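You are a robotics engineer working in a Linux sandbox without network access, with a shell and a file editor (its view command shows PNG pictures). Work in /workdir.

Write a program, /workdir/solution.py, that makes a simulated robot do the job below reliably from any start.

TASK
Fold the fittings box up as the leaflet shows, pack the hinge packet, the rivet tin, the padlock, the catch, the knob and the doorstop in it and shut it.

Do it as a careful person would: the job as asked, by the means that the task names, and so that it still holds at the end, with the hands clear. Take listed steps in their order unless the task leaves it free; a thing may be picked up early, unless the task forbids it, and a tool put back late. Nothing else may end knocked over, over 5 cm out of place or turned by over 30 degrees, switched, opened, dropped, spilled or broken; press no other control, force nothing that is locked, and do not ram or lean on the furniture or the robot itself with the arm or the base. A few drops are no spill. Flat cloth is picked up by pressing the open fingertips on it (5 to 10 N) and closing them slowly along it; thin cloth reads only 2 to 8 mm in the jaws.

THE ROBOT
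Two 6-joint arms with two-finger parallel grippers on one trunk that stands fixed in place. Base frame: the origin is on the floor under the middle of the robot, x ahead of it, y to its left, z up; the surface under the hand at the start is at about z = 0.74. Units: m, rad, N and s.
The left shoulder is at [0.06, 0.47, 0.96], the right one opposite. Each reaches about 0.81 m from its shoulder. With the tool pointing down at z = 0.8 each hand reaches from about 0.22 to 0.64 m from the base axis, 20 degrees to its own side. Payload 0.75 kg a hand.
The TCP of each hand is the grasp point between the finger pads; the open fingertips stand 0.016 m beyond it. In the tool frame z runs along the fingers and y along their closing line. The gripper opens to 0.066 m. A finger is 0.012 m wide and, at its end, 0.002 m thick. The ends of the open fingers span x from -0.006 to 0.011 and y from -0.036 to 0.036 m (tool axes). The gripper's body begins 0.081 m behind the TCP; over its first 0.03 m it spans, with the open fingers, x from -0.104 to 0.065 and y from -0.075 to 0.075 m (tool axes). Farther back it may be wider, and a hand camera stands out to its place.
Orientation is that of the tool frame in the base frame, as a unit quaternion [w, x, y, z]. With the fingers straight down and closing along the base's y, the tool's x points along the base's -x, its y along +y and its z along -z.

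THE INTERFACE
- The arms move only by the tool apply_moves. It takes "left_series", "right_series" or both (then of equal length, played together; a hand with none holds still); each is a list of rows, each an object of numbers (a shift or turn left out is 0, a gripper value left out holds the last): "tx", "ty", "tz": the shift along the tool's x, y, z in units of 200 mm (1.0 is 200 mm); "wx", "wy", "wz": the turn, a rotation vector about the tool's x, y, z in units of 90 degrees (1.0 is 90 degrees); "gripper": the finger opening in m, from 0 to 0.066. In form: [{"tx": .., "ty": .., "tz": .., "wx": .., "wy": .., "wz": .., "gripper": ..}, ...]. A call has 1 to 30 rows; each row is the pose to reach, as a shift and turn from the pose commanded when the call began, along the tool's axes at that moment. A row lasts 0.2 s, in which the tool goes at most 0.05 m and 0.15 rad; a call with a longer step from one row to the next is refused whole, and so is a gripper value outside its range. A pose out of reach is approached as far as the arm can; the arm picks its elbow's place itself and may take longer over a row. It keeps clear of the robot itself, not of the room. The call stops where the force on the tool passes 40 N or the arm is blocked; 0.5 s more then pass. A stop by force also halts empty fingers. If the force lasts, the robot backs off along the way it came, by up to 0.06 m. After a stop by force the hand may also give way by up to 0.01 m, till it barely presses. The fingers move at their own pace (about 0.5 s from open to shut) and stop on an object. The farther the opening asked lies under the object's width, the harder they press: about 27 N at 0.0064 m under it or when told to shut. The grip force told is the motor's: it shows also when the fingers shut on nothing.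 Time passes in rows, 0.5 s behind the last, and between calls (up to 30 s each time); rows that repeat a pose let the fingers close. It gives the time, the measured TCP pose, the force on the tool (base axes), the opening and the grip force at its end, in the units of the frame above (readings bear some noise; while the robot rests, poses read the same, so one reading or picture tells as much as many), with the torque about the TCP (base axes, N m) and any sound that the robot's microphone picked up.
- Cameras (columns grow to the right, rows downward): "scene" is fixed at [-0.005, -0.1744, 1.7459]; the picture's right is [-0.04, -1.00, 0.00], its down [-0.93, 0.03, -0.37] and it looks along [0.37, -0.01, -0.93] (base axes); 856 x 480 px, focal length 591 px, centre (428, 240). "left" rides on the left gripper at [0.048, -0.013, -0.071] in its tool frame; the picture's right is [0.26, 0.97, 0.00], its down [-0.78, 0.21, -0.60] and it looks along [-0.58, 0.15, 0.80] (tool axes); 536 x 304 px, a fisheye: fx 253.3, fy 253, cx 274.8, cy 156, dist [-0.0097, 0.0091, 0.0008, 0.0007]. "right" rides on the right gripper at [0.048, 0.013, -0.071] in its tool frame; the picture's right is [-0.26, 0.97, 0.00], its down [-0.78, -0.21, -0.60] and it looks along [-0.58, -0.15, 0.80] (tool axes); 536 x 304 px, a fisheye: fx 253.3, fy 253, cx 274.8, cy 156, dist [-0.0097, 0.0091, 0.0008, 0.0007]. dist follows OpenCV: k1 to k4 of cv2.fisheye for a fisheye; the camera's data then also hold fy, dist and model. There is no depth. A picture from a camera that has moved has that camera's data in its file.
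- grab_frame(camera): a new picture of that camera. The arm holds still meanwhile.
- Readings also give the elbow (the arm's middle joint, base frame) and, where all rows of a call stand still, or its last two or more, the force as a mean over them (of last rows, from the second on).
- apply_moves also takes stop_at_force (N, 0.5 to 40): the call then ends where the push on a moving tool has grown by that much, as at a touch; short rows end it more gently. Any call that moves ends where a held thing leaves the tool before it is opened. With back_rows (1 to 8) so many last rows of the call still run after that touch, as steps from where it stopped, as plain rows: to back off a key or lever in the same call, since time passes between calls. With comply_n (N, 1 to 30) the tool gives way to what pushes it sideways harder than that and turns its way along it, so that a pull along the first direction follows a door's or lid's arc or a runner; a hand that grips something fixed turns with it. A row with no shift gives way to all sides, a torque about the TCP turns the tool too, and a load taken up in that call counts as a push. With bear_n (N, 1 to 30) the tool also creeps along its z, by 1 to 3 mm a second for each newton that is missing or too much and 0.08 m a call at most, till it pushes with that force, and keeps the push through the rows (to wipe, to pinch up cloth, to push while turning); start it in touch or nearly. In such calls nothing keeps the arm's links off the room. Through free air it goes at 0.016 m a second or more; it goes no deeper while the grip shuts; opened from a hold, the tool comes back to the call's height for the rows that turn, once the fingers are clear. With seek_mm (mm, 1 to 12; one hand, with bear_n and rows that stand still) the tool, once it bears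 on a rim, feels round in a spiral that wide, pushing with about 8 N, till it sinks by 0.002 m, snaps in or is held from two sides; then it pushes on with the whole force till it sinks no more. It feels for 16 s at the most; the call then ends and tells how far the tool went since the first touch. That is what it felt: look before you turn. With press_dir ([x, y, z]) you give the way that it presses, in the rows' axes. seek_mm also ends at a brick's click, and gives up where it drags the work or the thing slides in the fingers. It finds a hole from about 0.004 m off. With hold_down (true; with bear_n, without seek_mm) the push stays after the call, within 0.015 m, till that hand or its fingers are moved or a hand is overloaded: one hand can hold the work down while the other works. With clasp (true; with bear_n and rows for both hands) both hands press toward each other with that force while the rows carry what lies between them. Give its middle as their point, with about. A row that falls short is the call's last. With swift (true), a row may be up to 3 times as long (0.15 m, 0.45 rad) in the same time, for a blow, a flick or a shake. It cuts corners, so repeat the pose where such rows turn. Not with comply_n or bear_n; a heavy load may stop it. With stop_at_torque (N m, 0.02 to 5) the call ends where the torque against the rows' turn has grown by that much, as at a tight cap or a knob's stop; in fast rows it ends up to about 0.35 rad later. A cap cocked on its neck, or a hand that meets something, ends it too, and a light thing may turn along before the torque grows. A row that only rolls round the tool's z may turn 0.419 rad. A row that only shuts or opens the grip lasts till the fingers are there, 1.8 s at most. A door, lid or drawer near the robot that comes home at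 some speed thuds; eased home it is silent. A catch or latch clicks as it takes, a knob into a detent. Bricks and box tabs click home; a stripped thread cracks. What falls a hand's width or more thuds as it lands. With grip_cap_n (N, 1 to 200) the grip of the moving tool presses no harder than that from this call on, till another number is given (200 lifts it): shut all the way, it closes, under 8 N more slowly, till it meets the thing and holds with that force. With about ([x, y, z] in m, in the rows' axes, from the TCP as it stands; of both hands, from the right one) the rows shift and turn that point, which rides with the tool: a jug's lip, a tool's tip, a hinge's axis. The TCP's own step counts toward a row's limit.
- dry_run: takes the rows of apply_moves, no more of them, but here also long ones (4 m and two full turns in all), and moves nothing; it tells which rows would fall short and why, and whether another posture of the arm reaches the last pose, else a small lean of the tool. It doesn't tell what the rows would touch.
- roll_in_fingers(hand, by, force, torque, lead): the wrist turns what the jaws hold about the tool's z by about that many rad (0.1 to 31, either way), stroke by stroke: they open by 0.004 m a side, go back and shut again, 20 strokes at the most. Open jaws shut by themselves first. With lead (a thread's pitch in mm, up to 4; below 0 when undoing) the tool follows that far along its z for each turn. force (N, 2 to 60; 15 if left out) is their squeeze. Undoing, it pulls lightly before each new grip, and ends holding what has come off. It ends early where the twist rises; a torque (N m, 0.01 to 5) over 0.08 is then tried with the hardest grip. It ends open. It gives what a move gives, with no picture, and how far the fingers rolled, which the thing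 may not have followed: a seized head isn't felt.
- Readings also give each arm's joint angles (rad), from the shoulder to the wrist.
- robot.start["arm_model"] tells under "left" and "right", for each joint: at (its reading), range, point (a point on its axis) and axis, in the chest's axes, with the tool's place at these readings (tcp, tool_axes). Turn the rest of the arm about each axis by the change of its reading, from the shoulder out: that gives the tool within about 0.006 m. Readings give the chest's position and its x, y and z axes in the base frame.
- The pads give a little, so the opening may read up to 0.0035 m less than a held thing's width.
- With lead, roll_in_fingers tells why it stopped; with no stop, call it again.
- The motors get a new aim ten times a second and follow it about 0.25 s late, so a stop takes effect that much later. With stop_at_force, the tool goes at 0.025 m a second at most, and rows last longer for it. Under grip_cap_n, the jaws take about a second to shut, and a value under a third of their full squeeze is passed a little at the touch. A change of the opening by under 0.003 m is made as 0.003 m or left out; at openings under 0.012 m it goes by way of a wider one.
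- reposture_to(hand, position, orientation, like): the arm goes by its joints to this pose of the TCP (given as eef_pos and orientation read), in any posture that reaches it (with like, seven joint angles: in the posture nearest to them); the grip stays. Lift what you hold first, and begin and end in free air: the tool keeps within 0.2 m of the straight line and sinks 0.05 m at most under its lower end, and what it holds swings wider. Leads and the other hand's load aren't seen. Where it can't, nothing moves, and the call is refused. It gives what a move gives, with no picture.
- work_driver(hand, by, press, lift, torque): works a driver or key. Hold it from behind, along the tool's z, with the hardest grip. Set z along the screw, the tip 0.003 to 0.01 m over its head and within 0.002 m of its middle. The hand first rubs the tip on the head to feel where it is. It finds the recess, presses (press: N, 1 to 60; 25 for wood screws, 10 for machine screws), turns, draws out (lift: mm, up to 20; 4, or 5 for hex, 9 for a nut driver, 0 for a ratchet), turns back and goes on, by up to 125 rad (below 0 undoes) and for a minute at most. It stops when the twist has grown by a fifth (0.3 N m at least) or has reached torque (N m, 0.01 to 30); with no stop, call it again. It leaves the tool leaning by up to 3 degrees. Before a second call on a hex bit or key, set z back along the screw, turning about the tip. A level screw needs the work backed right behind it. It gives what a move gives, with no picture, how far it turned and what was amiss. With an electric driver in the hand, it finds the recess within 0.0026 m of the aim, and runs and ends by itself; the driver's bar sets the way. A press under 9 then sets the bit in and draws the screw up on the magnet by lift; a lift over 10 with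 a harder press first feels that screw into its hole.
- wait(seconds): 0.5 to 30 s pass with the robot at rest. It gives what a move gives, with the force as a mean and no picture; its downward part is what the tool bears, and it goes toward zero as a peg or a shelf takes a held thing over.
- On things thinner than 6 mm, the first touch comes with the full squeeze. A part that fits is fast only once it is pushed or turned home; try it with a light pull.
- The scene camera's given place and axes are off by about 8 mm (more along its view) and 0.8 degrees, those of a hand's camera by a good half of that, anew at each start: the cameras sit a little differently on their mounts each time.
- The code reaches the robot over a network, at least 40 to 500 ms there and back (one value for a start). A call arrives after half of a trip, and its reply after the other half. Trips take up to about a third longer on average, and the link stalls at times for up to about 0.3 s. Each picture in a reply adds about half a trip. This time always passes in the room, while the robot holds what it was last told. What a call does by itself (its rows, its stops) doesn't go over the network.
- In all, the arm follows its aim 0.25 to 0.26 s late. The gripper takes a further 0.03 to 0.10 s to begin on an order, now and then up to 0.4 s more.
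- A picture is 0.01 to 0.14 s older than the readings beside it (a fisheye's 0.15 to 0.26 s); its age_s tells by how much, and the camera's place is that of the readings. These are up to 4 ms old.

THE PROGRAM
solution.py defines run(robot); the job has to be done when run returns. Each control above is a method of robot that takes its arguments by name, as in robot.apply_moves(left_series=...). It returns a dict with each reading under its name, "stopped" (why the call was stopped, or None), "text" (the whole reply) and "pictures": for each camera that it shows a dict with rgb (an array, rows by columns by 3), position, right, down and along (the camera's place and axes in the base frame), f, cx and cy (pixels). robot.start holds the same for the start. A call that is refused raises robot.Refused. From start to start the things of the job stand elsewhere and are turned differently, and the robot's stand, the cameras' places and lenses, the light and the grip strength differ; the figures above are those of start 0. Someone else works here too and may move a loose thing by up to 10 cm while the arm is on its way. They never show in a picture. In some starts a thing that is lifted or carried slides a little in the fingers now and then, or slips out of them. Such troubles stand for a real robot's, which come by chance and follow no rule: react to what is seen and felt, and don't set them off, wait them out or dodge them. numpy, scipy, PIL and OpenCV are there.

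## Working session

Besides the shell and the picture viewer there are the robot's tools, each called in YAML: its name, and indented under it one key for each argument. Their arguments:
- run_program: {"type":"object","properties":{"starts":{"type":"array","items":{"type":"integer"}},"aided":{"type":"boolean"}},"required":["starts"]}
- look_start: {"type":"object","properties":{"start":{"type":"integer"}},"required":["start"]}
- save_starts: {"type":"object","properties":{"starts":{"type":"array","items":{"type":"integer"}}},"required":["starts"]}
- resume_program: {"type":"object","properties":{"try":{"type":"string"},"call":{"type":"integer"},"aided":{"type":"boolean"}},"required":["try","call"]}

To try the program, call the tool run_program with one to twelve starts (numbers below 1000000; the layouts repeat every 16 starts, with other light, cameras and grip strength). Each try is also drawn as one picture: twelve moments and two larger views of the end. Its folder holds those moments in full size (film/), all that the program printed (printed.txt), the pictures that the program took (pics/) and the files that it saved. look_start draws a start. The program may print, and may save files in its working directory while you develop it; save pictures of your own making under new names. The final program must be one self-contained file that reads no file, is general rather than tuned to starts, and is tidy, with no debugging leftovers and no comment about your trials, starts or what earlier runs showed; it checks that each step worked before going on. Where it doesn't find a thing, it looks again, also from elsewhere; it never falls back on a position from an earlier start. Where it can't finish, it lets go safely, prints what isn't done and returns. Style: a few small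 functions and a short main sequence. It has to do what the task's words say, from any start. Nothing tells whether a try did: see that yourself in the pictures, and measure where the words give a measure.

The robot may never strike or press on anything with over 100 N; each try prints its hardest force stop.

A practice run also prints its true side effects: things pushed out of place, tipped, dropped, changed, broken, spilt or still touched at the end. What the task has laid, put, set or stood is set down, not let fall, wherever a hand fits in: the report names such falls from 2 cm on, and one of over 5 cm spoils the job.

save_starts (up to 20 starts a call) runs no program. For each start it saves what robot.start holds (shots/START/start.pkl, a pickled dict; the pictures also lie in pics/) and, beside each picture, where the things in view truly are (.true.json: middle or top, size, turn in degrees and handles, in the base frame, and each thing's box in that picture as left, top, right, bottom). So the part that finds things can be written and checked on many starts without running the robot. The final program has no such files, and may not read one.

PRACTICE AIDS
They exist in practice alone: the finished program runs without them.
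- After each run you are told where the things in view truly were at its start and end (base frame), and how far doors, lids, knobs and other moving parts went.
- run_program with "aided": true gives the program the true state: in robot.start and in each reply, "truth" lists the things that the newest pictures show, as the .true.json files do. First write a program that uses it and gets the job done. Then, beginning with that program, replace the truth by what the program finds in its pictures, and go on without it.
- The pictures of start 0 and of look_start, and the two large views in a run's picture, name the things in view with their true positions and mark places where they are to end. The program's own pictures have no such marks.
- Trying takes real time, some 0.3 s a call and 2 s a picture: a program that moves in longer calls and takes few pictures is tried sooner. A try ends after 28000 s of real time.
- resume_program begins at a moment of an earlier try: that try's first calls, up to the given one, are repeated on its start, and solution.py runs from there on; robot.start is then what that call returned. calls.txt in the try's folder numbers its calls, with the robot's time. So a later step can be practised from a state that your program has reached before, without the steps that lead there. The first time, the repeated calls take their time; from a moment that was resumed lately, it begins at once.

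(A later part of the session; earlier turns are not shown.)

resume_program:
  try: "069_start3"
  call: 373
  aided: true

```text
start 3: the program ran to its end; ended at 1126 s after 352 calls; force stops 0; side effects: order box lid is still touched; picture: runs/070_start3/film.png
truly, at the start (base frame, m): fittings box middle [0.431, 0.046, 0.741], turned 175.0 degrees; hinge packet middle [0.342, -0.304, 0.75], turned -164.0 degrees; fittings box inside top [0.431, 0.045, 0.743], turned 175.0 degrees; rivet tin middle [0.45, -0.361, 0.75], turned 37.0 degrees; padlock middle [0.686, -0.288, 0.748], turned 63.0 degrees; catch middle [0.304, 0.286, 0.748], turned -53.0 degrees; knob middle [0.542, 0.375, 0.752], turned 35.0 degrees; doorstop middle [0.468, 0.294, 0.751], turned -63.0 degrees; fittings box right front ear middle [0.318, 0.157, 0.741], turned to -0.0 degrees (shut 90.0, open 0.0); fittings box inner wall middle [0.445, 0.203, 0.741], turned to -0.0 degrees (shut 90.0, open 0.0); fittings box wall top middle [0.442, 0.174, 0.741], turned to -0.0 degrees (shut 90.0, open 0.0); fittings box front wall middle [0.44, 0.146, 0.741], turned to -0.0 degrees (shut 90.0, open 0.0); fittings box right lid wing middle [0.302, -0.14, 0.741], turned to 0.0 degrees (shut 90.0, open 0.0); fittings box lid middle [0.413, -0.147, 0.741], turned to 0.0 degrees (shut 90.0, open 0.0); fittings box right back ear middle [0.3, -0.041, 0.741], turned to 0.0 degrees (shut 90.0, open 0.0); fittings box right side middle [0.309, 0.058, 0.741], turned to 0.0 degrees (shut 90.0, open 0.0)
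truly, at the end (base frame, m): fittings box middle [0.397, 0.105, 0.742], turned -173.0 degrees; hinge packet middle [0.559, -0.323, 0.75], turned -179.0 degrees; fittings box inside top [0.397, 0.103, 0.743], turned -173.0 degrees; rivet tin middle [0.45, -0.361, 0.75], turned 37.0 degrees; padlock middle [0.686, -0.288, 0.748], turned 63.0 degrees; knob middle [0.542, 0.375, 0.752], turned 35.0 degrees; doorstop middle [0.445, 0.346, 0.751], turned -64.0 degrees; fittings box lid middle [0.42, -0.088, 0.741], turned to 0.1 degrees (shut 90.0, open 0.0); fittings box lid flap middle [0.431, -0.177, 0.742], turned to 0.4 degrees (shut 90.0, open 0.0); fittings box back wall middle [0.409, 0.006, 0.741], turned to -0.1 degrees (shut 90.0, open 0.0); fittings box left lid wing middle [0.509, -0.081, 0.761], turned to 98.3 degrees (shut 90.0, open 0.0); fittings box right lid wing middle [0.332, -0.102, 0.761], turned to 97.2 degrees (shut 90.0, open 0.0); fittings box left back ear middle [0.505, 0.018, 0.767], turned to -0.3 degrees (shut 90.0, open 0.0); fittings box right back ear middle [0.304, -0.005, 0.767], turned to -17.9 degrees (shut 90.0, open 0.0); fittings box right side middle [0.301, 0.093, 0.767], turned to 89.1 degrees (shut 90.0, open 0.0); fittings box left side middle [0.494, 0.116, 0.767], turned to 88.8 degrees (shut 90.0, open 0.0)
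truly, parts that move: fittings box right front ear turns from 90 (shut) to 0 (open) degrees: -0 at the start, -0 to 90.4 on the way, 89.6 at the end; fittings box inner wall turns from 90 (shut) to 0 (open) degrees: -0 at the start, -0 to 103.4 on the way, 97.3 at the end; fittings box wall top turns from 90 (shut) to 0 (open) degrees: -0 at the start, -0 to 97.4 on the way, 81.5 at the end; fittings box front wall turns from 90 (shut) to 0 (open) degrees: -0 at the start, -0 to 89.7 on the way, 89.5 at the end; fittings box right lid wing turns from 90 (shut) to 0 (open) degrees: 0 at the start, 0 to 172 on the way, 97.2 at the end; fittings box lid turns from 90 (shut) to 0 (open) degrees: 0 at the start, -0.2 to 0.2 on the way, 0.1 at the end; fittings box right back ear turns from 90 (shut) to 0 (open) degrees: 0 at the start, -18.1 to 0 on the way, -17.9 at the end; fittings box right side turns from 90 (shut) to 0 (open) degrees: 0 at the start, 0 to 89.4 on the way, 89.1 at the end
Trouble: the near wing does not stay up
Trouble: the flap does not stay up
stopped in step 6
```

```bash
cd /workdir; for r in runs/070*; do echo $r; cat $r/log.txt | sed -e 's/ T=8. I=9.//; s/ nbe=-18//' | cut -c1-200; done
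```

```text
runs/070_start3
restored /workdir/runs/069_start3/log.txt 6
==== step 6 call 373 t675 cpu0 18:15 the wings and the flap
377 t684 look l press 0.37 [394  44   3] [-1.  -1.2 -0.4] nbe=-12/-18
383 t694 look r press 0.48 [391  49   3] [-3.1  2.6 -0.5]
387 t699 state dragged [402  92   2] l[  2 -28   5]e[0 8 1]w50 r[ -10 -191    3]e[-1  1 -1]w50
392 t702 look lr drag 0.45 [399  91   1] [-2.6  0.5 -0.6]
395 t711 look l press 0.48 [398  89   2] [-3.7 -1.6 -0.2]
405 t724 look r pry 0.51 [400  94   1] [-1.7  2.5 -1.1]
408 t730 state 23 [405  89   0] fw=27 l[ -35 -183    9]e[-4 -1  3]w41 r[  94 -202   26]e[-5 -7  2]w66
410 t733 state pried [405  89   0] fw=13 l[ -35 -183    9]e[-4 -1  2]w41 r[  58 -180   28]e[-36  15  -4]w66
413 t735 look r pry 0.48 [401  91   0] [-4.3  1.6  0.3] fw=12/13
418 t745 state bent [405  89   0] fw=172 l[ -36 -182    8]e[-5 -1  2]w40 r[  45 -202   13]e[-3 -2 -2]w29
424 t752 look lr bend 0.38 [400  90   0] [-4.7  1.2  0. ] fw=97/99
428 t761 look l press 0.47 [404  88   0] [-0.5 -1.4 -0.3]
439 t775 look r pry 0.47 [402  94   0] [-3.3  2.6 -0.3]
442 t781 state 23 [404  94   0] fw=99 l[  30 -183    8]e[0 5 2]w40 r[ -75 -209   33]e[29 -8  7]w66
444 t784 state pried [404  94   0] fw=99 l[  29 -183    8]e[0 5 2]w40 r[ -74 -209   37]e[25 -9  4]w66
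447 t786 look r pry 0.46 [400  96   0] [-4.   2.1  0.2] nw=1/0
453 t791 look r pry 0.49 [401  97   0] [-3.3  2.7  0.2]
   force 455 left [ 20. -14.  19.] pry
456 t796 state 23 [405  95   0] fw=99 l[  29 -183    8]e[1 6 2]w39 r[ -75 -209   31]e[ 29 -10   6]w66
458 t799 state pried [405  95   0] fw=99 l[  29 -183    8]e[1 6 2]w39 r[ -76 -208   37]e[24 -9  4]w66
461 t801 look r pry 0.44 [402  96   0] [-3.1  1.4  0.1] nw=1/0
466 t805 look r pry 0.49 [402  97   0] [-3.5  2.3  0.2]
   force 468 left [ 19. -14.  21.] pry
469 t811 state 23 [405  95   0] fw=98 l[  30 -182    8]e[1 6 2]w39 r[ -73 -206   33]e[30 -8  8]w66
471 t814 state pried [405  95   0] fw=98 l[  30 -182    8]e[1 6 2]w39 r[ -73 -207   39]e[26 -8  5]w66
   force 473 left [-14.  16.  25.] pry
474 t815 look r pry 0.46 [402  97   0] [-3.3  2.2  0.2] nw=1/0
   force 475 left [-13.  15.  25.] travel
   force 476 left [-11.  15.  25.] pry
   force 477 left [-12.  14.  24.] settle
   force 478 left [-12.  13.  24.] settle
480 t820 look r pry 0.50 [402  97   0] [-2.7  2.4  0.3]
483 t826 state 23 [406  95   0] fw=98 l[  30 -183    8]e[2 6 2]w39 r[ -73 -206   35]e[30 -7  9]w66
485 t829 state pried [406  95   0] fw=98 l[  30 -183    8]e[2 6 2]w39 r[ -73 -207   39]e[26 -8  6]w66
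488 t830 look r pry 0.43 [403  97   0] [-3.3  2.2  0.4] nw=1/0
493 t835 look r pry 0.49 [403  97   0] [-3.1  2.5  0.4]
496 t840 state 23 [406  95   1] fw=98 l[  27 -183    8]e[2 7 2]w39 r[ -77 -204   33]e[29 -7  8]w66
498 t843 state pried [406  95   1] fw=98 l[  26 -183    8]e[2 7 2]w39 r[ -76 -206   37]e[26 -9  4]w66
501 t845 look r pry 0.45 [403  97   0] [-3.3  2.4 -0.6] nw=1/0
505 t848 look r pry 0.49 [403  98   0] [-3.4  2.7 -0.5]
508 t854 state 23 [405  96   1] fw=98 l[  27 -183    8]e[1 7 2]w39 r[ -76 -206   34]e[29 -8  9]w66
510 t857 state pried [405  96   1] fw=98 l[  27 -183    8]e[1 7 2]w39 r[ -76 -208   39]e[ 25 -10   5]w66
   force 512 left [-11.  14.  24.] pry
513 t858 look r pry 0.46 [402  98   0] [-3.2  1.9 -0.5] nw=1/0
519 t864 look r pry 0.50 [401 100   1] [-4.1  3.7 -0.2]
522 t869 state 23 [406  95   1] fw=98 l[  26 -182    8]e[2 7 2]w39 r[ -76 -204   34]e[30 -8  8]w66
524 t872 state pried [406  95   1] fw=98 l[  26 -182    8]e[2 7 2]w39 r[ -76 -204   38]e[26 -9  5]w66
527 t874 look r pry 0.44 [402  98   1] [-3.5  3.  -0.3] nw=1/0
531 t877 look r pry 0.48 [403  98   1] [-3.5  2.9 -0.2]
534 t883 state 23 [407  96   1] fw=98 l[  27 -183    8]e[4 7 2]w39 r[ -76 -206   31]e[30 -8  6]w66
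536 t886 state pried [407  96   1] fw=98 l[  27 -183    8]e[4 7 2]w39 r[ -75 -205   37]e[27 -7  3]w66
539 t887 look r pry 0.45 [403  98   1] [-3.6  1.9 -0.2] nw=2/0
545 t892 look r pry 0.49 [404  99   1] [-2.9  2.7 -0.2]
548 t898 state 23 [407  96   1] fw=98 l[  27 -183    8]e[4 7 2]w39 r[ -73 -203   33]e[31 -6  8]w66
550 t901 state pried [407  96   1] fw=98 l[  28 -183    8]e[4 7 2]w39 r[ -72 -204   39]e[28 -7  6]w66
553 t902 look r pry 0.43 [404  98   1] [-3.5  1.8 -0. ] nw=2/1
553 t902 FAILED the near wing does not stay up ['fold_lid_panels:1650', 'fold:1366'] l[  28 -183    8]e[5 7 2]w41 r[-112 -196   43]e[0 2 1]w66
560 t921 look S attempt 0.47 [402 102   0] [-2.8  4.9 -0.7]
562 t930 look l press 0.44 [403  95   1] [-2.1 -2.1 -0.1]
568 t937 look l press 0.47 [405  93   1] [-1.4 -1.5 -0.1]
578 t951 look r pry 0.50 [403  99   1] [-3.2  2.6 -0.3]
581 t956 state 23 [406  99   1] fw=98 nw=23 l[  28 -182    8]e[0 5 2]w39 r[-104 -200   24]e[ 1  1 -1]w66
583 t959 state pried [406 100   1] fw=98 nw=42 l[  29 -182    8]e[0 5 2]w39 r[ -97 -201   35]e[3 1 2]w66
586 t961 look r pry 0.47 [402 102   1] [-3.6  2.1 -0.2] nw=19/18
591 t971 state bent [407  99   1] fw=98 nw=172 l[  30 -181    8]e[3 5 2]w40 r[ -54 -200   13]e[ 1 -3 -1]w30
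597 t976 look lr bend 0.53 [403 100   1] [-3.6  1.1  0.1] nw=97/97
601 t987 look l press 0.49 [405  97   1] [-1.8 -2.   0.1]
609 t998 look r pry 0.48 [403  97   1] [-4.7  0.1 -0. ]
612 t1003 state 23 [408  98   1] fw=98 nw=97 l[  -3 -168    8]e[-1 -1  2]w40 r[ -11 -241   33]e[-10  31   8]w66
614 t1006 state pried [408  98   1] fw=98 nw=97 l[  -3 -168    8]e[-1 -1  2]w40 r[ -11 -239   37]e[-11  28   5]w66
617 t1008 look r pry 0.49 [403  98   1] [-4.6 -0.   0. ] P=2/0
623 t1013 look r pry 0.49 [402  98   1] [-6.1  0.   0.1]
626 t1018 state 23 [408  99   2] fw=98 nw=97 l[  -6 -168    8]e[-1  0  2]w40 r[ -17 -239   34]e[-11  32   9]w66
628 t1021 state pried [408  99   2] fw=98 nw=97 l[  -6 -168    8]e[-1  0  2]w40 r[ -18 -239   38]e[-12  28   6]w66
631 t1023 look r pry 0.51 [402  98   1] [-6.1 -0.6 -0.6] P=2/1
635 t1026 look r pry 0.48 [400  99   1] [-7.7 -0.3 -0.6]
638 t1032 state 23 [406 100   2] fw=98 nw=97 l[  -3 -168    8]e[0 1 2]w40 r[ -15 -239   32]e[-11  33   7]w66
640 t1035 state pried [406 100   2] fw=98 nw=97 l[  -3 -168    8]e[0 1 2]w40 r[ -15 -239   36]e[-11  29   4]w66
643 t1036 look r pry 0.49 [400 100   2] [-5.7  0.4  0.2] P=2/0
649 t1041 look r pry 0.50 [401 101   2] [-5.5  1.1  0.2]
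652 t1047 state 23 [404 102   3] fw=98 nw=97 l[  -3 -169    8]e[1 2 2]w40 r[ -16 -237   35]e[-13  35  10]w66
654 t1050 state pried [404 102   3] fw=98 nw=97 l[  -3 -169    8]e[1 2 2]w40 r[ -16 -236   40]e[-13  31   8]w66
657 t1051 look r pry 0.49 [399 101   3] [-4.8 -0.6  0.2] P=3/1
663 t1056 look r pry 0.50 [399 102   3] [-5.   0.3  0.2]
666 t1062 state 23 [403 102   4] fw=98 nw=97 l[  -4 -169    8]e[2 2 2]w40 r[ -15 -236   36]e[-12  34  11]w66
668 t1065 state pried [403 102   4] fw=98 nw=97 l[  -4 -169    8]e[2 2 2]w40 r[ -15 -235   39]e[-12  31   6]w66
671 t1066 look r pry 0.51 [397 102   4] [-5.5  0.1 -0.1] P=2/0
677 t1072 look r pry 0.50 [397 103   4] [-6.1  0.5 -0. ]
680 t1077 state 23 [401 103   5] fw=98 nw=97 l[  -4 -169    9]e[3 3 2]w40 r[ -17 -234   32]e[-12  37   8]w66
682 t1080 state pried [401 103   5] fw=98 nw=97 l[  -4 -169    8]e[3 3 2]w40 r[ -18 -235   38]e[-13  32   5]w66
685 t1082 look r pry 0.51 [396 103   5] [-4.6 -0.  -0.3] P=2/0
689 t1085 look r pry 0.49 [395 103   5] [-5.8  0.4 -0.2]
692 t1090 state 23 [399 104   6] fw=98 nw=97 l[  -4 -171    8]e[4 2 2]w40 r[ -17 -233   35]e[-12  38  11]w66
694 t1093 state pried [399 104   6] fw=98 nw=97 l[  -5 -171    8]e[4 2 2]w40 r[ -18 -234   40]e[-13  33   7]w66
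697 t1095 look r pry 0.48 [394 104   6] [-5.1 -0.2 -0.2] P=2/0
703 t1100 look r pry 0.50 [394 104   6] [-5.1  0.3 -0.2]
706 t1106 state 23 [398 105   7] fw=98 nw=97 l[  -6 -171    8]e[5 3 2]w40 r[ -18 -234   34]e[-13  37   9]w66
708 t1109 state pried [398 104   7] fw=98 nw=97 l[  -6 -171    8]e[5 3 2]w40 r[ -18 -233   38]e[-13  33   5]w66
711 t1110 look r pry 0.48 [393 104   6] [-5.5  0.  -0.7] P=2/0
717 t1115 look r pry 0.50 [393 104   6] [-5.2  0.5 -0.6]
720 t1121 state 23 [397 105   7] fw=98 nw=97 l[  -5 -171    8]e[5 3 2]w40 r[ -15 -234   33]e[-12  37   8]w66
722 t1124 state pried [397 105   7] fw=98 nw=97 l[  -5 -171    8]e[5 3 2]w40 r[ -16 -233   37]e[-13  34   5]w66
725 t1125 look r pry 0.49 [392 104   7] [-4.9 -0.6 -0.4] P=2/0
725 t1125 FAILED the flap does not stay up ['fold_lid_panels:1651', 'fold:1366'] l[  -5 -171    8]e[5 3 2]w40 r[  -4 -281   42]e[-1 -1  1]w66
```

```bash
cd /workdir && wc -l src/*.py dev/*.py && cat src/a_geom.py src/b_box.py src/c_view.py
```

```text
    71 src/a_geom.py
   137 src/b_box.py
   160 src/c_view.py
   148 src/d_arm.py
   209 src/e_find.py
   146 src/f_rig.py
   169 src/g_job.py
   127 src/h_carry.py
   302 src/i_fold.py
   117 src/j_lid.py
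   113 src/k_main.py
    21 dev/an10.py
    32 dev/an10b.py
    40 dev/an10c.py
     7 dev/build.py
  1810 dev/built.py
   174 dev/ctl.py
    19 dev/data.py
    32 dev/design.py
    13 dev/ev1.py
    18 dev/ev2.py
    18 dev/ev3.py
    13 dev/ev4.py
    33 dev/ev5.py
    30 dev/ev6.py
    26 dev/fric.py
   242 dev/job.py
    44 dev/kin.py
    22 dev/lib.py
     1 dev/m1.py
    32 dev/m2.py
    27 dev/m3.py
    24 dev/mos.py
     9 dev/old.py
     7 dev/ov.py
    26 dev/reach.py
    24 dev/reach2.py
    16 dev/rect.py
    10 dev/shots.py
    16 dev/stiff.py
    13 dev/t.py
    96 dev/tail.py
    16 dev/tops.py
    27 dev/views.py
   129 dev/vis.py
    15 dev/zoom.py
  4781 total
"""Folds the fittings box, packs the six fittings in it and shuts it.

Lengths are in mm, forces in N and angles in degrees (joint angles in rad). The box's own frame has its origin on
the bench under the middle of its base, u toward the far side wall and v toward the front wall.
"""
import re
from collections import namedtuple
from copy import deepcopy
from itertools import product

import cv2
import numpy as np
from numpy.linalg import norm
from scipy.optimize import least_squares
from scipy.spatial import cKDTree
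from scipy.spatial.transform import Rotation

BENCH = 740.0


class Failed(Exception):
    """A step could not be done."""


# ---------------------------------------------------------------- geometry

def vec(*values):
    return np.array(values, float)


UP = vec(0, 0, 1)


def unit(v):
    return v / (norm(v, axis=-1, keepdims=True) + 1e-12)


def ramp(x, start, end):
    return np.clip((x - start) / (end - start), 0, 1)


def rotation(vector):
    return cv2.Rodrigues(np.asarray(vector, float))[0]


def rotation_vector(R):
    return Rotation.from_matrix(R).as_rotvec()


def about(axis, radians):
    R, j, k = np.eye(3), (axis + 1) % 3, (axis + 2) % 3
    R[j, j] = R[k, k] = np.cos(radians)
    R[k, j], R[j, k] = np.sin(radians), -np.sin(radians)
    return R


def yawed(degrees):
    return about(2, np.radians(degrees))


def tool(azimuth, lean):
    """Tool axes with the fingers leaning from straight down toward the azimuth and closing across it."""
    return yawed(azimuth) @ about(1, -np.radians(lean)) @ np.diag([-1., 1, -1])


def inside(polygon, points):
    x, y, a, b = points[:, :1], points[:, 1:2], polygon, np.roll(polygon, -1, 0)
    slope = (b[:, 0] - a[:, 0]) / (b[:, 1] - a[:, 1] + 1e-9)
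    return (((a[:, 1] > y) != (b[:, 1] > y)) & (x < a[:, 0] + (y - a[:, 1]) * slope)).sum(1) % 2 == 1


# ---------------------------------------------------------------- the box

Panel = namedtuple('Panel', 'parent hinge axis outline')
SKIN = 1.5  # half the card's thickness; the hinges lie half way through it


def mirrored(points, su=1, sv=1):
    return np.array(points, float)[::su * sv] * (su, sv)


def symmetric(*half):
    return np.vstack([half, mirrored(half, -1)])


def make_panels():
    """The blank's panels, each after its parent, with counter-clockwise outlines."""
    panels = {
        'base': Panel(None, (0, 0), (1, 0), symmetric((96.4, -74.1), (96.4, 74.1))),
        'front': Panel('base', (0, 74.1), (1, 0), symmetric((97.7, 74.1), (97.7, 125.2))),
        'top': Panel('front', (0, 125.2), (1, 0), symmetric((93.7, 125.2), (93.7, 131.9))),
        'inner': Panel('top', (0, 131.9), (1, 0),
                       symmetric((93.7, 131.9), (90.8, 180), (71, 180), (69, 183), (38, 183), (36, 180))),
        'back': Panel('base', (0, -74.1), (-1, 0), symmetric((96.3, -125), (96.3, -74.1))),
        'lid': Panel('back', (0, -125), (-1, 0), symmetric((92.3, -263.3), (92.3, -125))),
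        'flap': Panel('lid', (0, -263.3), (-1, 0), symmetric((75.7, -306.1), (87.7, -263.3)))}
    side = [(96.4, -70.7), (147.8, -70.7), (147.8, 70.7), (96.4, 70.7)]
    ear = [(99.4, 70.7), (145.9, 70.7), (145.9, 110), (136, 129.7), (99.4, 129.7)]
    wing = [(92.3, -131), (92.3, -257), (135.5, -241), (135.5, -178), (121, -152.5), (112, -142.5), (101, -134)]
    for s, name in ((1, 'far'), (-1, 'near')):
        panels[name + ' side'] = Panel('base', (96.4 * s, 0), (0, -s), mirrored(side, s))
        panels[name + ' front ear'] = Panel(name + ' side', (0, 70.7), (1, 0), mirrored(ear, s))
        panels[name + ' back ear'] = Panel(name + ' side', (0, -70.7), (-1, 0), mirrored(ear, s, -1))
        panels[name + ' wing'] = Panel('lid', (92.3 * s, 0), (0, -s), mirrored(wing, s))
    return panels


PANELS = make_panels()
INDEX = {name: i for i, name in enumerate(PANELS)}
SLOTS = [mirrored([(35, 65.2), (35, 69.7), (71, 69.7), (71, 65.2)], s) for s in (1, -1)]


def sample_borders(step=4):
    """Points on the panels' borders: place, direction, panel, and the hinge there (0 at a cut edge)."""
    rows = []
    for i, outline in [*enumerate(p.outline for p in PANELS.values()), *((0, slot) for slot in SLOTS)]:
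        for a, b in zip(outline, np.roll(outline, -1, 0)):
            n, t = int(norm(b - a) / step), unit(b - a)
            points = a + np.outer((np.arange(n) + 0.5) / max(n, 1), b - a)
            hinge = np.zeros(n)
            for k, other in enumerate(PANELS.values()):
                hinge[inside(other.outline, points + 0.3 * vec(t[1], -t[0])) & (k != i)] = max(i, k)
            rows += [(*p, 0, *t, 0, i, h) for p, h in zip(points, hinge) if n > 1]
    rows = np.array(rows)
    return rows[:, :3], rows[:, 3:6], rows[:, 6].astype(int), rows[:, 7].astype(int)


BORDER, BORDER_DIR, BORDER_PANEL, BORDER_HINGE = sample_borders()
RIM, OUTLINE, FLUTES = range(3)  # edges in a picture: a face ends, the card ends, or its cut edge is in view
GRID = vec(*product(range(-145, 150, 10), range(-303, 190, 10), [0]))
FACE_PANEL, FACE = zip(*((i, point) for i, p in enumerate(PANELS.values()) for point in GRID[inside(p.outline, GRID)]))


class Box:
    """Where the box lies, and how far each of its hinges is bent."""

    def __init__(self, x, y, yaw=0, angles=None):
        self.place, self.angles = vec(x, y, yaw), dict(angles or {})

    @property
    def axes(self):
        return yawed(self.place[2])

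    def point(self, p):
        return vec(*self.place[:2], BENCH) + np.asarray(p, float) @ self.axes.T

    def local(self, p):
        return (p - vec(*self.place[:2], BENCH)) @ self.axes

    def angle(self, name):
        return self.angles.get(name, 0)

    def bent(self, angles):
        return Box(*self.place, {**self.angles, **angles})

    def frames(self):
        """Each panel's axes and origin in the box's frame."""
        R, t = [np.eye(3)], [UP * SKIN]
        for name, panel in list(PANELS.items())[1:]:
            turn = rotation(vec(*panel.axis, 0) * np.radians(self.angle(name)))
            hinge, k = vec(*panel.hinge, 0), INDEX[panel.parent]
            R.append(R[k] @ turn)
            t.append(t[k] + R[k] @ (hinge - turn @ hinge))
        return np.array(R), np.array(t)

    def on(self, panel, p, angles):
        """Where a point of the flat blank gets to with its panel at these angles, and that panel's axes."""
        R, t = self.bent(angles).frames()
        return R[INDEX[panel]] @ vec(*p) + t[INDEX[panel]], R[INDEX[panel]]

    def carry(self, panels, points):
        R, t = self.frames()
        return self.point(np.einsum('nij,nj->ni', R[panels], points) + t[panels])

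    def faces(self):
        return self.carry([*FACE_PANEL], vec(*FACE))

    def surface(self):
        return np.vstack([self.carry(BORDER_PANEL, BORDER), self.faces()])

    def edges(self, eye):
        """The border points that an eye sees: their numbers, their places on the panels, and their kinds."""
        R, t = self.frames()
        eye = self.local(eye)
        eyes = np.einsum('kji,kj->ki', R, eye - t)
        sight = unit(eyes[BORDER_PANEL] - BORDER)
        outward = np.cross(BORDER_DIR, UP)
        away = unit(np.cross(BORDER_DIR, sight)) * np.sign(sight[:, 2:])
        sharp = np.abs([90] + [self.angle(name) for name in list(PANELS)[1:]])[BORDER_HINGE] > 35
        facing = (outward * sight).sum(1) * (BORDER_HINGE == 0) * (R[BORDER_PANEL, 2, 2] < 0.97)
        width = facing / norm(eyes[BORDER_PANEL] - BORDER, axis=1) * 2 * SKIN
        found = []
        for kind, shown, face, probe in ((RIM, sharp & (abs(sight[:, 2]) > 0.12), np.sign(sight[:, 2]), -outward),
                                         (OUTLINE, sharp, np.sign(away[:, 2]), away),
                                         (FLUTES, width > 0.009, 0 * width, outward)):
            ids = np.flatnonzero(shown)
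            places, panel = BORDER[ids] + np.outer(face[ids] * SKIN, UP), BORDER_PANEL[ids]
            probes = np.einsum('nij,nj->ni', R[panel], places + probe[ids]) + t[panel]
            clear = np.ones(len(ids), bool)
            for k, other in enumerate(PANELS.values()):
                p, level = (probes - t[k]) @ R[k], SKIN * np.sign(eyes[k, 2])
                behind = (p[:, 2] - level) * np.sign(level) < -0.5
                hits = p + (eyes[k] - p) * ((level - p[:, 2]) / (eyes[k, 2] - p[:, 2] + 1e-9))[:, None]
                backdrop = (kind == OUTLINE) & (abs(p[:, 2]) < abs(eyes[k, 2]))
                test = np.flatnonzero(clear & (panel != k) & (behind | backdrop))
                clear[test[inside(other.outline, hits[test])]] = False
            found.append((ids[clear], places[clear], np.full(clear.sum(), kind)))
        return [np.concatenate(part) for part in zip(*found)]
# ---------------------------------------------------------------- pictures

FINGER = vec((7, -0.5, 18), (7, 4, 18), (12, -0.5, -60), (13, 27, -30), (16, 44, -45), (16, 46, -75))


class View:
    """A picture, the camera that took it, and which of its pixels the robot doesn't hide."""

    def __init__(self, picture):
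        u, _, v = np.linalg.svd(vec(picture['right'], picture['down'], picture['along']).T)
        self.position, self.axes = self.told = 1000 * vec(*picture['position']), u @ v
        self.focal = vec(picture['f'], picture.get('fy', picture['f']))
        self.centre = vec(picture['cx'], picture['cy']) - 0.5
        self.fisheye, self.doubt = picture.get('dist'), (0.7, 0.004)  # doubt: of the camera's place and axes
        self.rgb = np.asarray(picture['rgb'], np.float32)
        red, green, blue = cv2.split(cv2.GaussianBlur(self.rgb, (0, 0), 0.7))
        self.bright = np.log(0.55 * red + 0.45 * green + 12)
        self.tan = np.log((red + green + 16) / (2 * blue + 16))
        self.colour = cv2.merge([self.bright, self.tan, np.log((red + 8) / (green + 8))])
        self.free = np.ones(red.shape, np.uint8)
        if self.fisheye is not None:
            rows, columns = np.indices(red.shape)
            self.free[np.hypot(columns - self.centre[0], rows - self.centre[1]) > 1.04 * self.focal[0]] = 0

    def stretch(self, angle):
        return 1 + sum(k * angle ** (2 * i + 2) for i, k in enumerate(self.fisheye))

    def pixels(self, points, error=np.zeros(6)):
        p = (points - self.position - error[:3]) @ self.axes @ rotation(error[3:])
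        if self.fisheye is None:
            return p[..., :2] / np.maximum(p[..., 2:], 1) * self.focal + self.centre
        angle = np.arctan2(norm(p[..., :2], axis=-1, keepdims=True), p[..., 2:])
        return unit(p[..., :2]) * angle * self.stretch(angle) * self.focal + self.centre

    def rays(self, pixels):
        m = (np.asarray(pixels, float) - self.centre) / self.focal
        radius = norm(m, axis=-1, keepdims=True)
        angle = np.arctan(radius) if self.fisheye is None else radius / self.stretch(radius / self.stretch(radius))
        return np.concatenate([unit(m) * np.sin(angle), np.cos(angle)], -1) @ self.axes.T

    def on_level(self, pixels, z):
        rays = self.rays(pixels)
        return self.position + rays * (z - self.position[2]) / np.minimum(rays[..., 2:], -1e-3)

    @staticmethod
    def sample(image, pixels, mode=cv2.INTER_LINEAR):
        grid = pixels.astype(np.float32).reshape(len(pixels), -1, 2)
        return cv2.remap(image, grid, None, mode).reshape(pixels.shape[:-1] + image.shape[2:])

    def shows(self, pixels):
        return self.sample(self.free, pixels, cv2.INTER_NEAREST) > 0

    def hull(self, points):
        return cv2.convexHull(np.clip(self.pixels(points), -3000, 3000).round().astype(np.int32))

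    def hide(self, points):
        cv2.fillConvexPoly(self.free, self.hull(points), 0)

    def hide_fingers(self, position, axes, width):
        for side in (1, -1):
            corners = (np.vstack([FINGER, FINGER * (-1, 1, 1)]) + (0, width / 2, 0)) * (1, side, 1)
            self.hide(position + np.vstack([corners, *((corners + c) / 2 for c in corners)]) @ axes.T)

    def hide_balls(self, balls):
        ring = vec(*((np.cos(a), np.sin(a)) for a in np.arange(0, 6.2, 0.5)))
        for *centre, radius in balls:
            sight = unit(centre - self.position)
            if sight @ self.axes[:, 2] > 0.3:
                across = unit(np.cross(sight, self.axes[:, 0]))
                self.hide(centre + 1.15 * radius * ring @ vec(across, np.cross(sight, across)))

    def strays(self, points, error):
        """How many of some points that should show card are less tan than most of them are."""
        pixels = self.pixels(points, error)
        tan = self.sample(self.tan, pixels)[self.shows(pixels)]
        return ramp(np.median(tan) - tan, 0.05, 0.12).sum() if len(tan) else 0

    def steps(self, pixels, normals, tangents, reach, kinds, level):
        """Offsets and strengths of what looks like each point's kind of edge, across that edge."""
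        offsets = np.arange(-reach - 2, reach + 2.01, 0.5)
        grid = pixels[:, None] + normals[:, None] * offsets[:, None]
        seen = self.shows(grid)

        def fall(image):
            v = sum(self.sample(image, grid + unit(tangents)[:, None] * d) for d in (-1.2, 0, 1.2)) / 3
            return (v[:, 2:-6] + v[:, 3:-5] - v[:, 5:-3] - v[:, 6:-2]) / 2
        light, fluted = fall(self.bright), kinds == FLUTES
        s = np.where(kinds[:, None] == OUTLINE, 2 * fall(self.tan), np.where(level[:, None], light, 0.7 * abs(light)))
        if fluted.any():
            rows = vec(*(self.sample(self.bright, grid[fluted] + tangents[fluted, None] * d) for d in range(-6, 7, 2)))
            ripple = abs(rows[:-2] - 2 * rows[1:-1] + rows[2:])
            s[fluted] = cv2.GaussianBlur(np.median(ripple, 0), (15, 1), 3)[:, 4:-4] - 0.03
        seen = seen[:, :-8] & seen[:, 8:]
        a, b, c = s[:, :-2], s[:, 1:-1], s[:, 2:]
        peak = (b >= a) & (b > c) & (b > 0.035) & seen[:, :-2] & seen[:, 2:]
        where = offsets[5:-5] + 0.25 * (a - c) / np.minimum(a - 2 * b + c, -1e-6)
        return np.where(peak, where, 0), np.where(peak, np.minimum(b / 0.2, 1), 0)


Fit = namedtuple('Fit', 'box cameras spread score share')


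def fit_box(box, views, shift=4, hinges=None, scales=(6, 4, 2.5, 1.5, 1)):
    """Fits the box's place, some of its hinges and the cameras' errors to the edges in the pictures.

    shift and hinges tell how unsure each is; scales are the pixel distances over which edges attract.
    """
    hinges = hinges or {}
    own = 3 + len(hinges)
    sigma = np.r_[shift, shift, shift / 3, list(hinges.values()), np.repeat([view.doubt for view in views], 3)]

    def state(x):
        x = x * sigma
        bent = {name: box.angle(name) + change for name, change in zip(hinges, x[3:])}
        return Box(*box.place + x[:3], {**box.angles, **bent}), x[own:].reshape(-1, 6)

    def measure(k, view, x, scale):
        now, errors = state(x)
        ids, places, kinds = now.edges(view.position + errors[k, :3])
        keep = view.shows(view.pixels(now.carry(BORDER_PANEL[ids], places), errors[k]))
        ids, places, kinds = ids[keep], places[keep], kinds[keep]
        if not len(ids):
            return np.zeros((0, len(x))), *np.zeros((2, 0, 4 * int(2 * scale + 2) - 1)), np.zeros(0)

        def project(x, nudge=0):
            moved, errors = state(x)
            return view.pixels(moved.carry(BORDER_PANEL[ids], places + nudge), errors[k])
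        pixels = project(x)
        along = project(x, 0.1 * BORDER_DIR[ids]) - pixels
        normals = unit(along[:, ::-1] * (1, -1))
        normals *= np.sign(((project(x, 0.1 * np.cross(BORDER_DIR[ids], UP)) - pixels) * normals).sum(1))[:, None]
        slopes = np.zeros((len(ids), len(x)))
        for j in [*range(own), *range(own + 6 * k, own + 6 * k + 6)]:
            slopes[:, j] = ((project(x + 1e-3 * np.eye(len(x))[j]) - pixels) * normals).sum(1) * 1e3
        level = (now.frames()[0][BORDER_PANEL[ids], 2, 2] > 0.97) & (BORDER_HINGE[ids] == 0)
        weights = np.minimum(norm(along, axis=1) * 13, 1) * vec(1, 0.5, 1.5)[kinds]
        return slopes, *view.steps(pixels, normals, 10 * along, int(2 * scale + 2), kinds, level), weights

    x = np.zeros(len(sigma))
    for scale in scales:
        slopes, offsets, strengths, weights = map(np.concatenate, zip(*(
            measure(k, view, x, scale) for k, view in enumerate(views))))
        change = np.zeros(len(x))
        for _ in range(5):
            pull = strengths ** 2 * np.exp(-0.5 * ((offsets - (slopes @ change)[:, None]) / scale) ** 2)
            total = pull.sum(1)
            match = total / (total + 0.25)
            trust = match * weights / (2 * scale ** 2)
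            information = slopes.T @ (slopes * trust[:, None]) + np.eye(len(x))
            change = np.linalg.solve(information, slopes.T @ (trust * (pull * offsets).sum(1) / (total + 1e-9)) - x)
        x = x + change
    spread = np.linalg.inv(information) * np.outer(sigma, sigma)
    box, errors = state(x)
    stray = sum(view.strays(box.faces(), error) for view, error in zip(views, errors))
    score = (match - 0.15) @ weights - x @ x / 2 - 0.8 * stray
    return Fit(box, errors, spread, score, match @ weights / (weights.sum() + 5))


def best(fits):
    return max(fits, key=lambda fit: fit.score)
```

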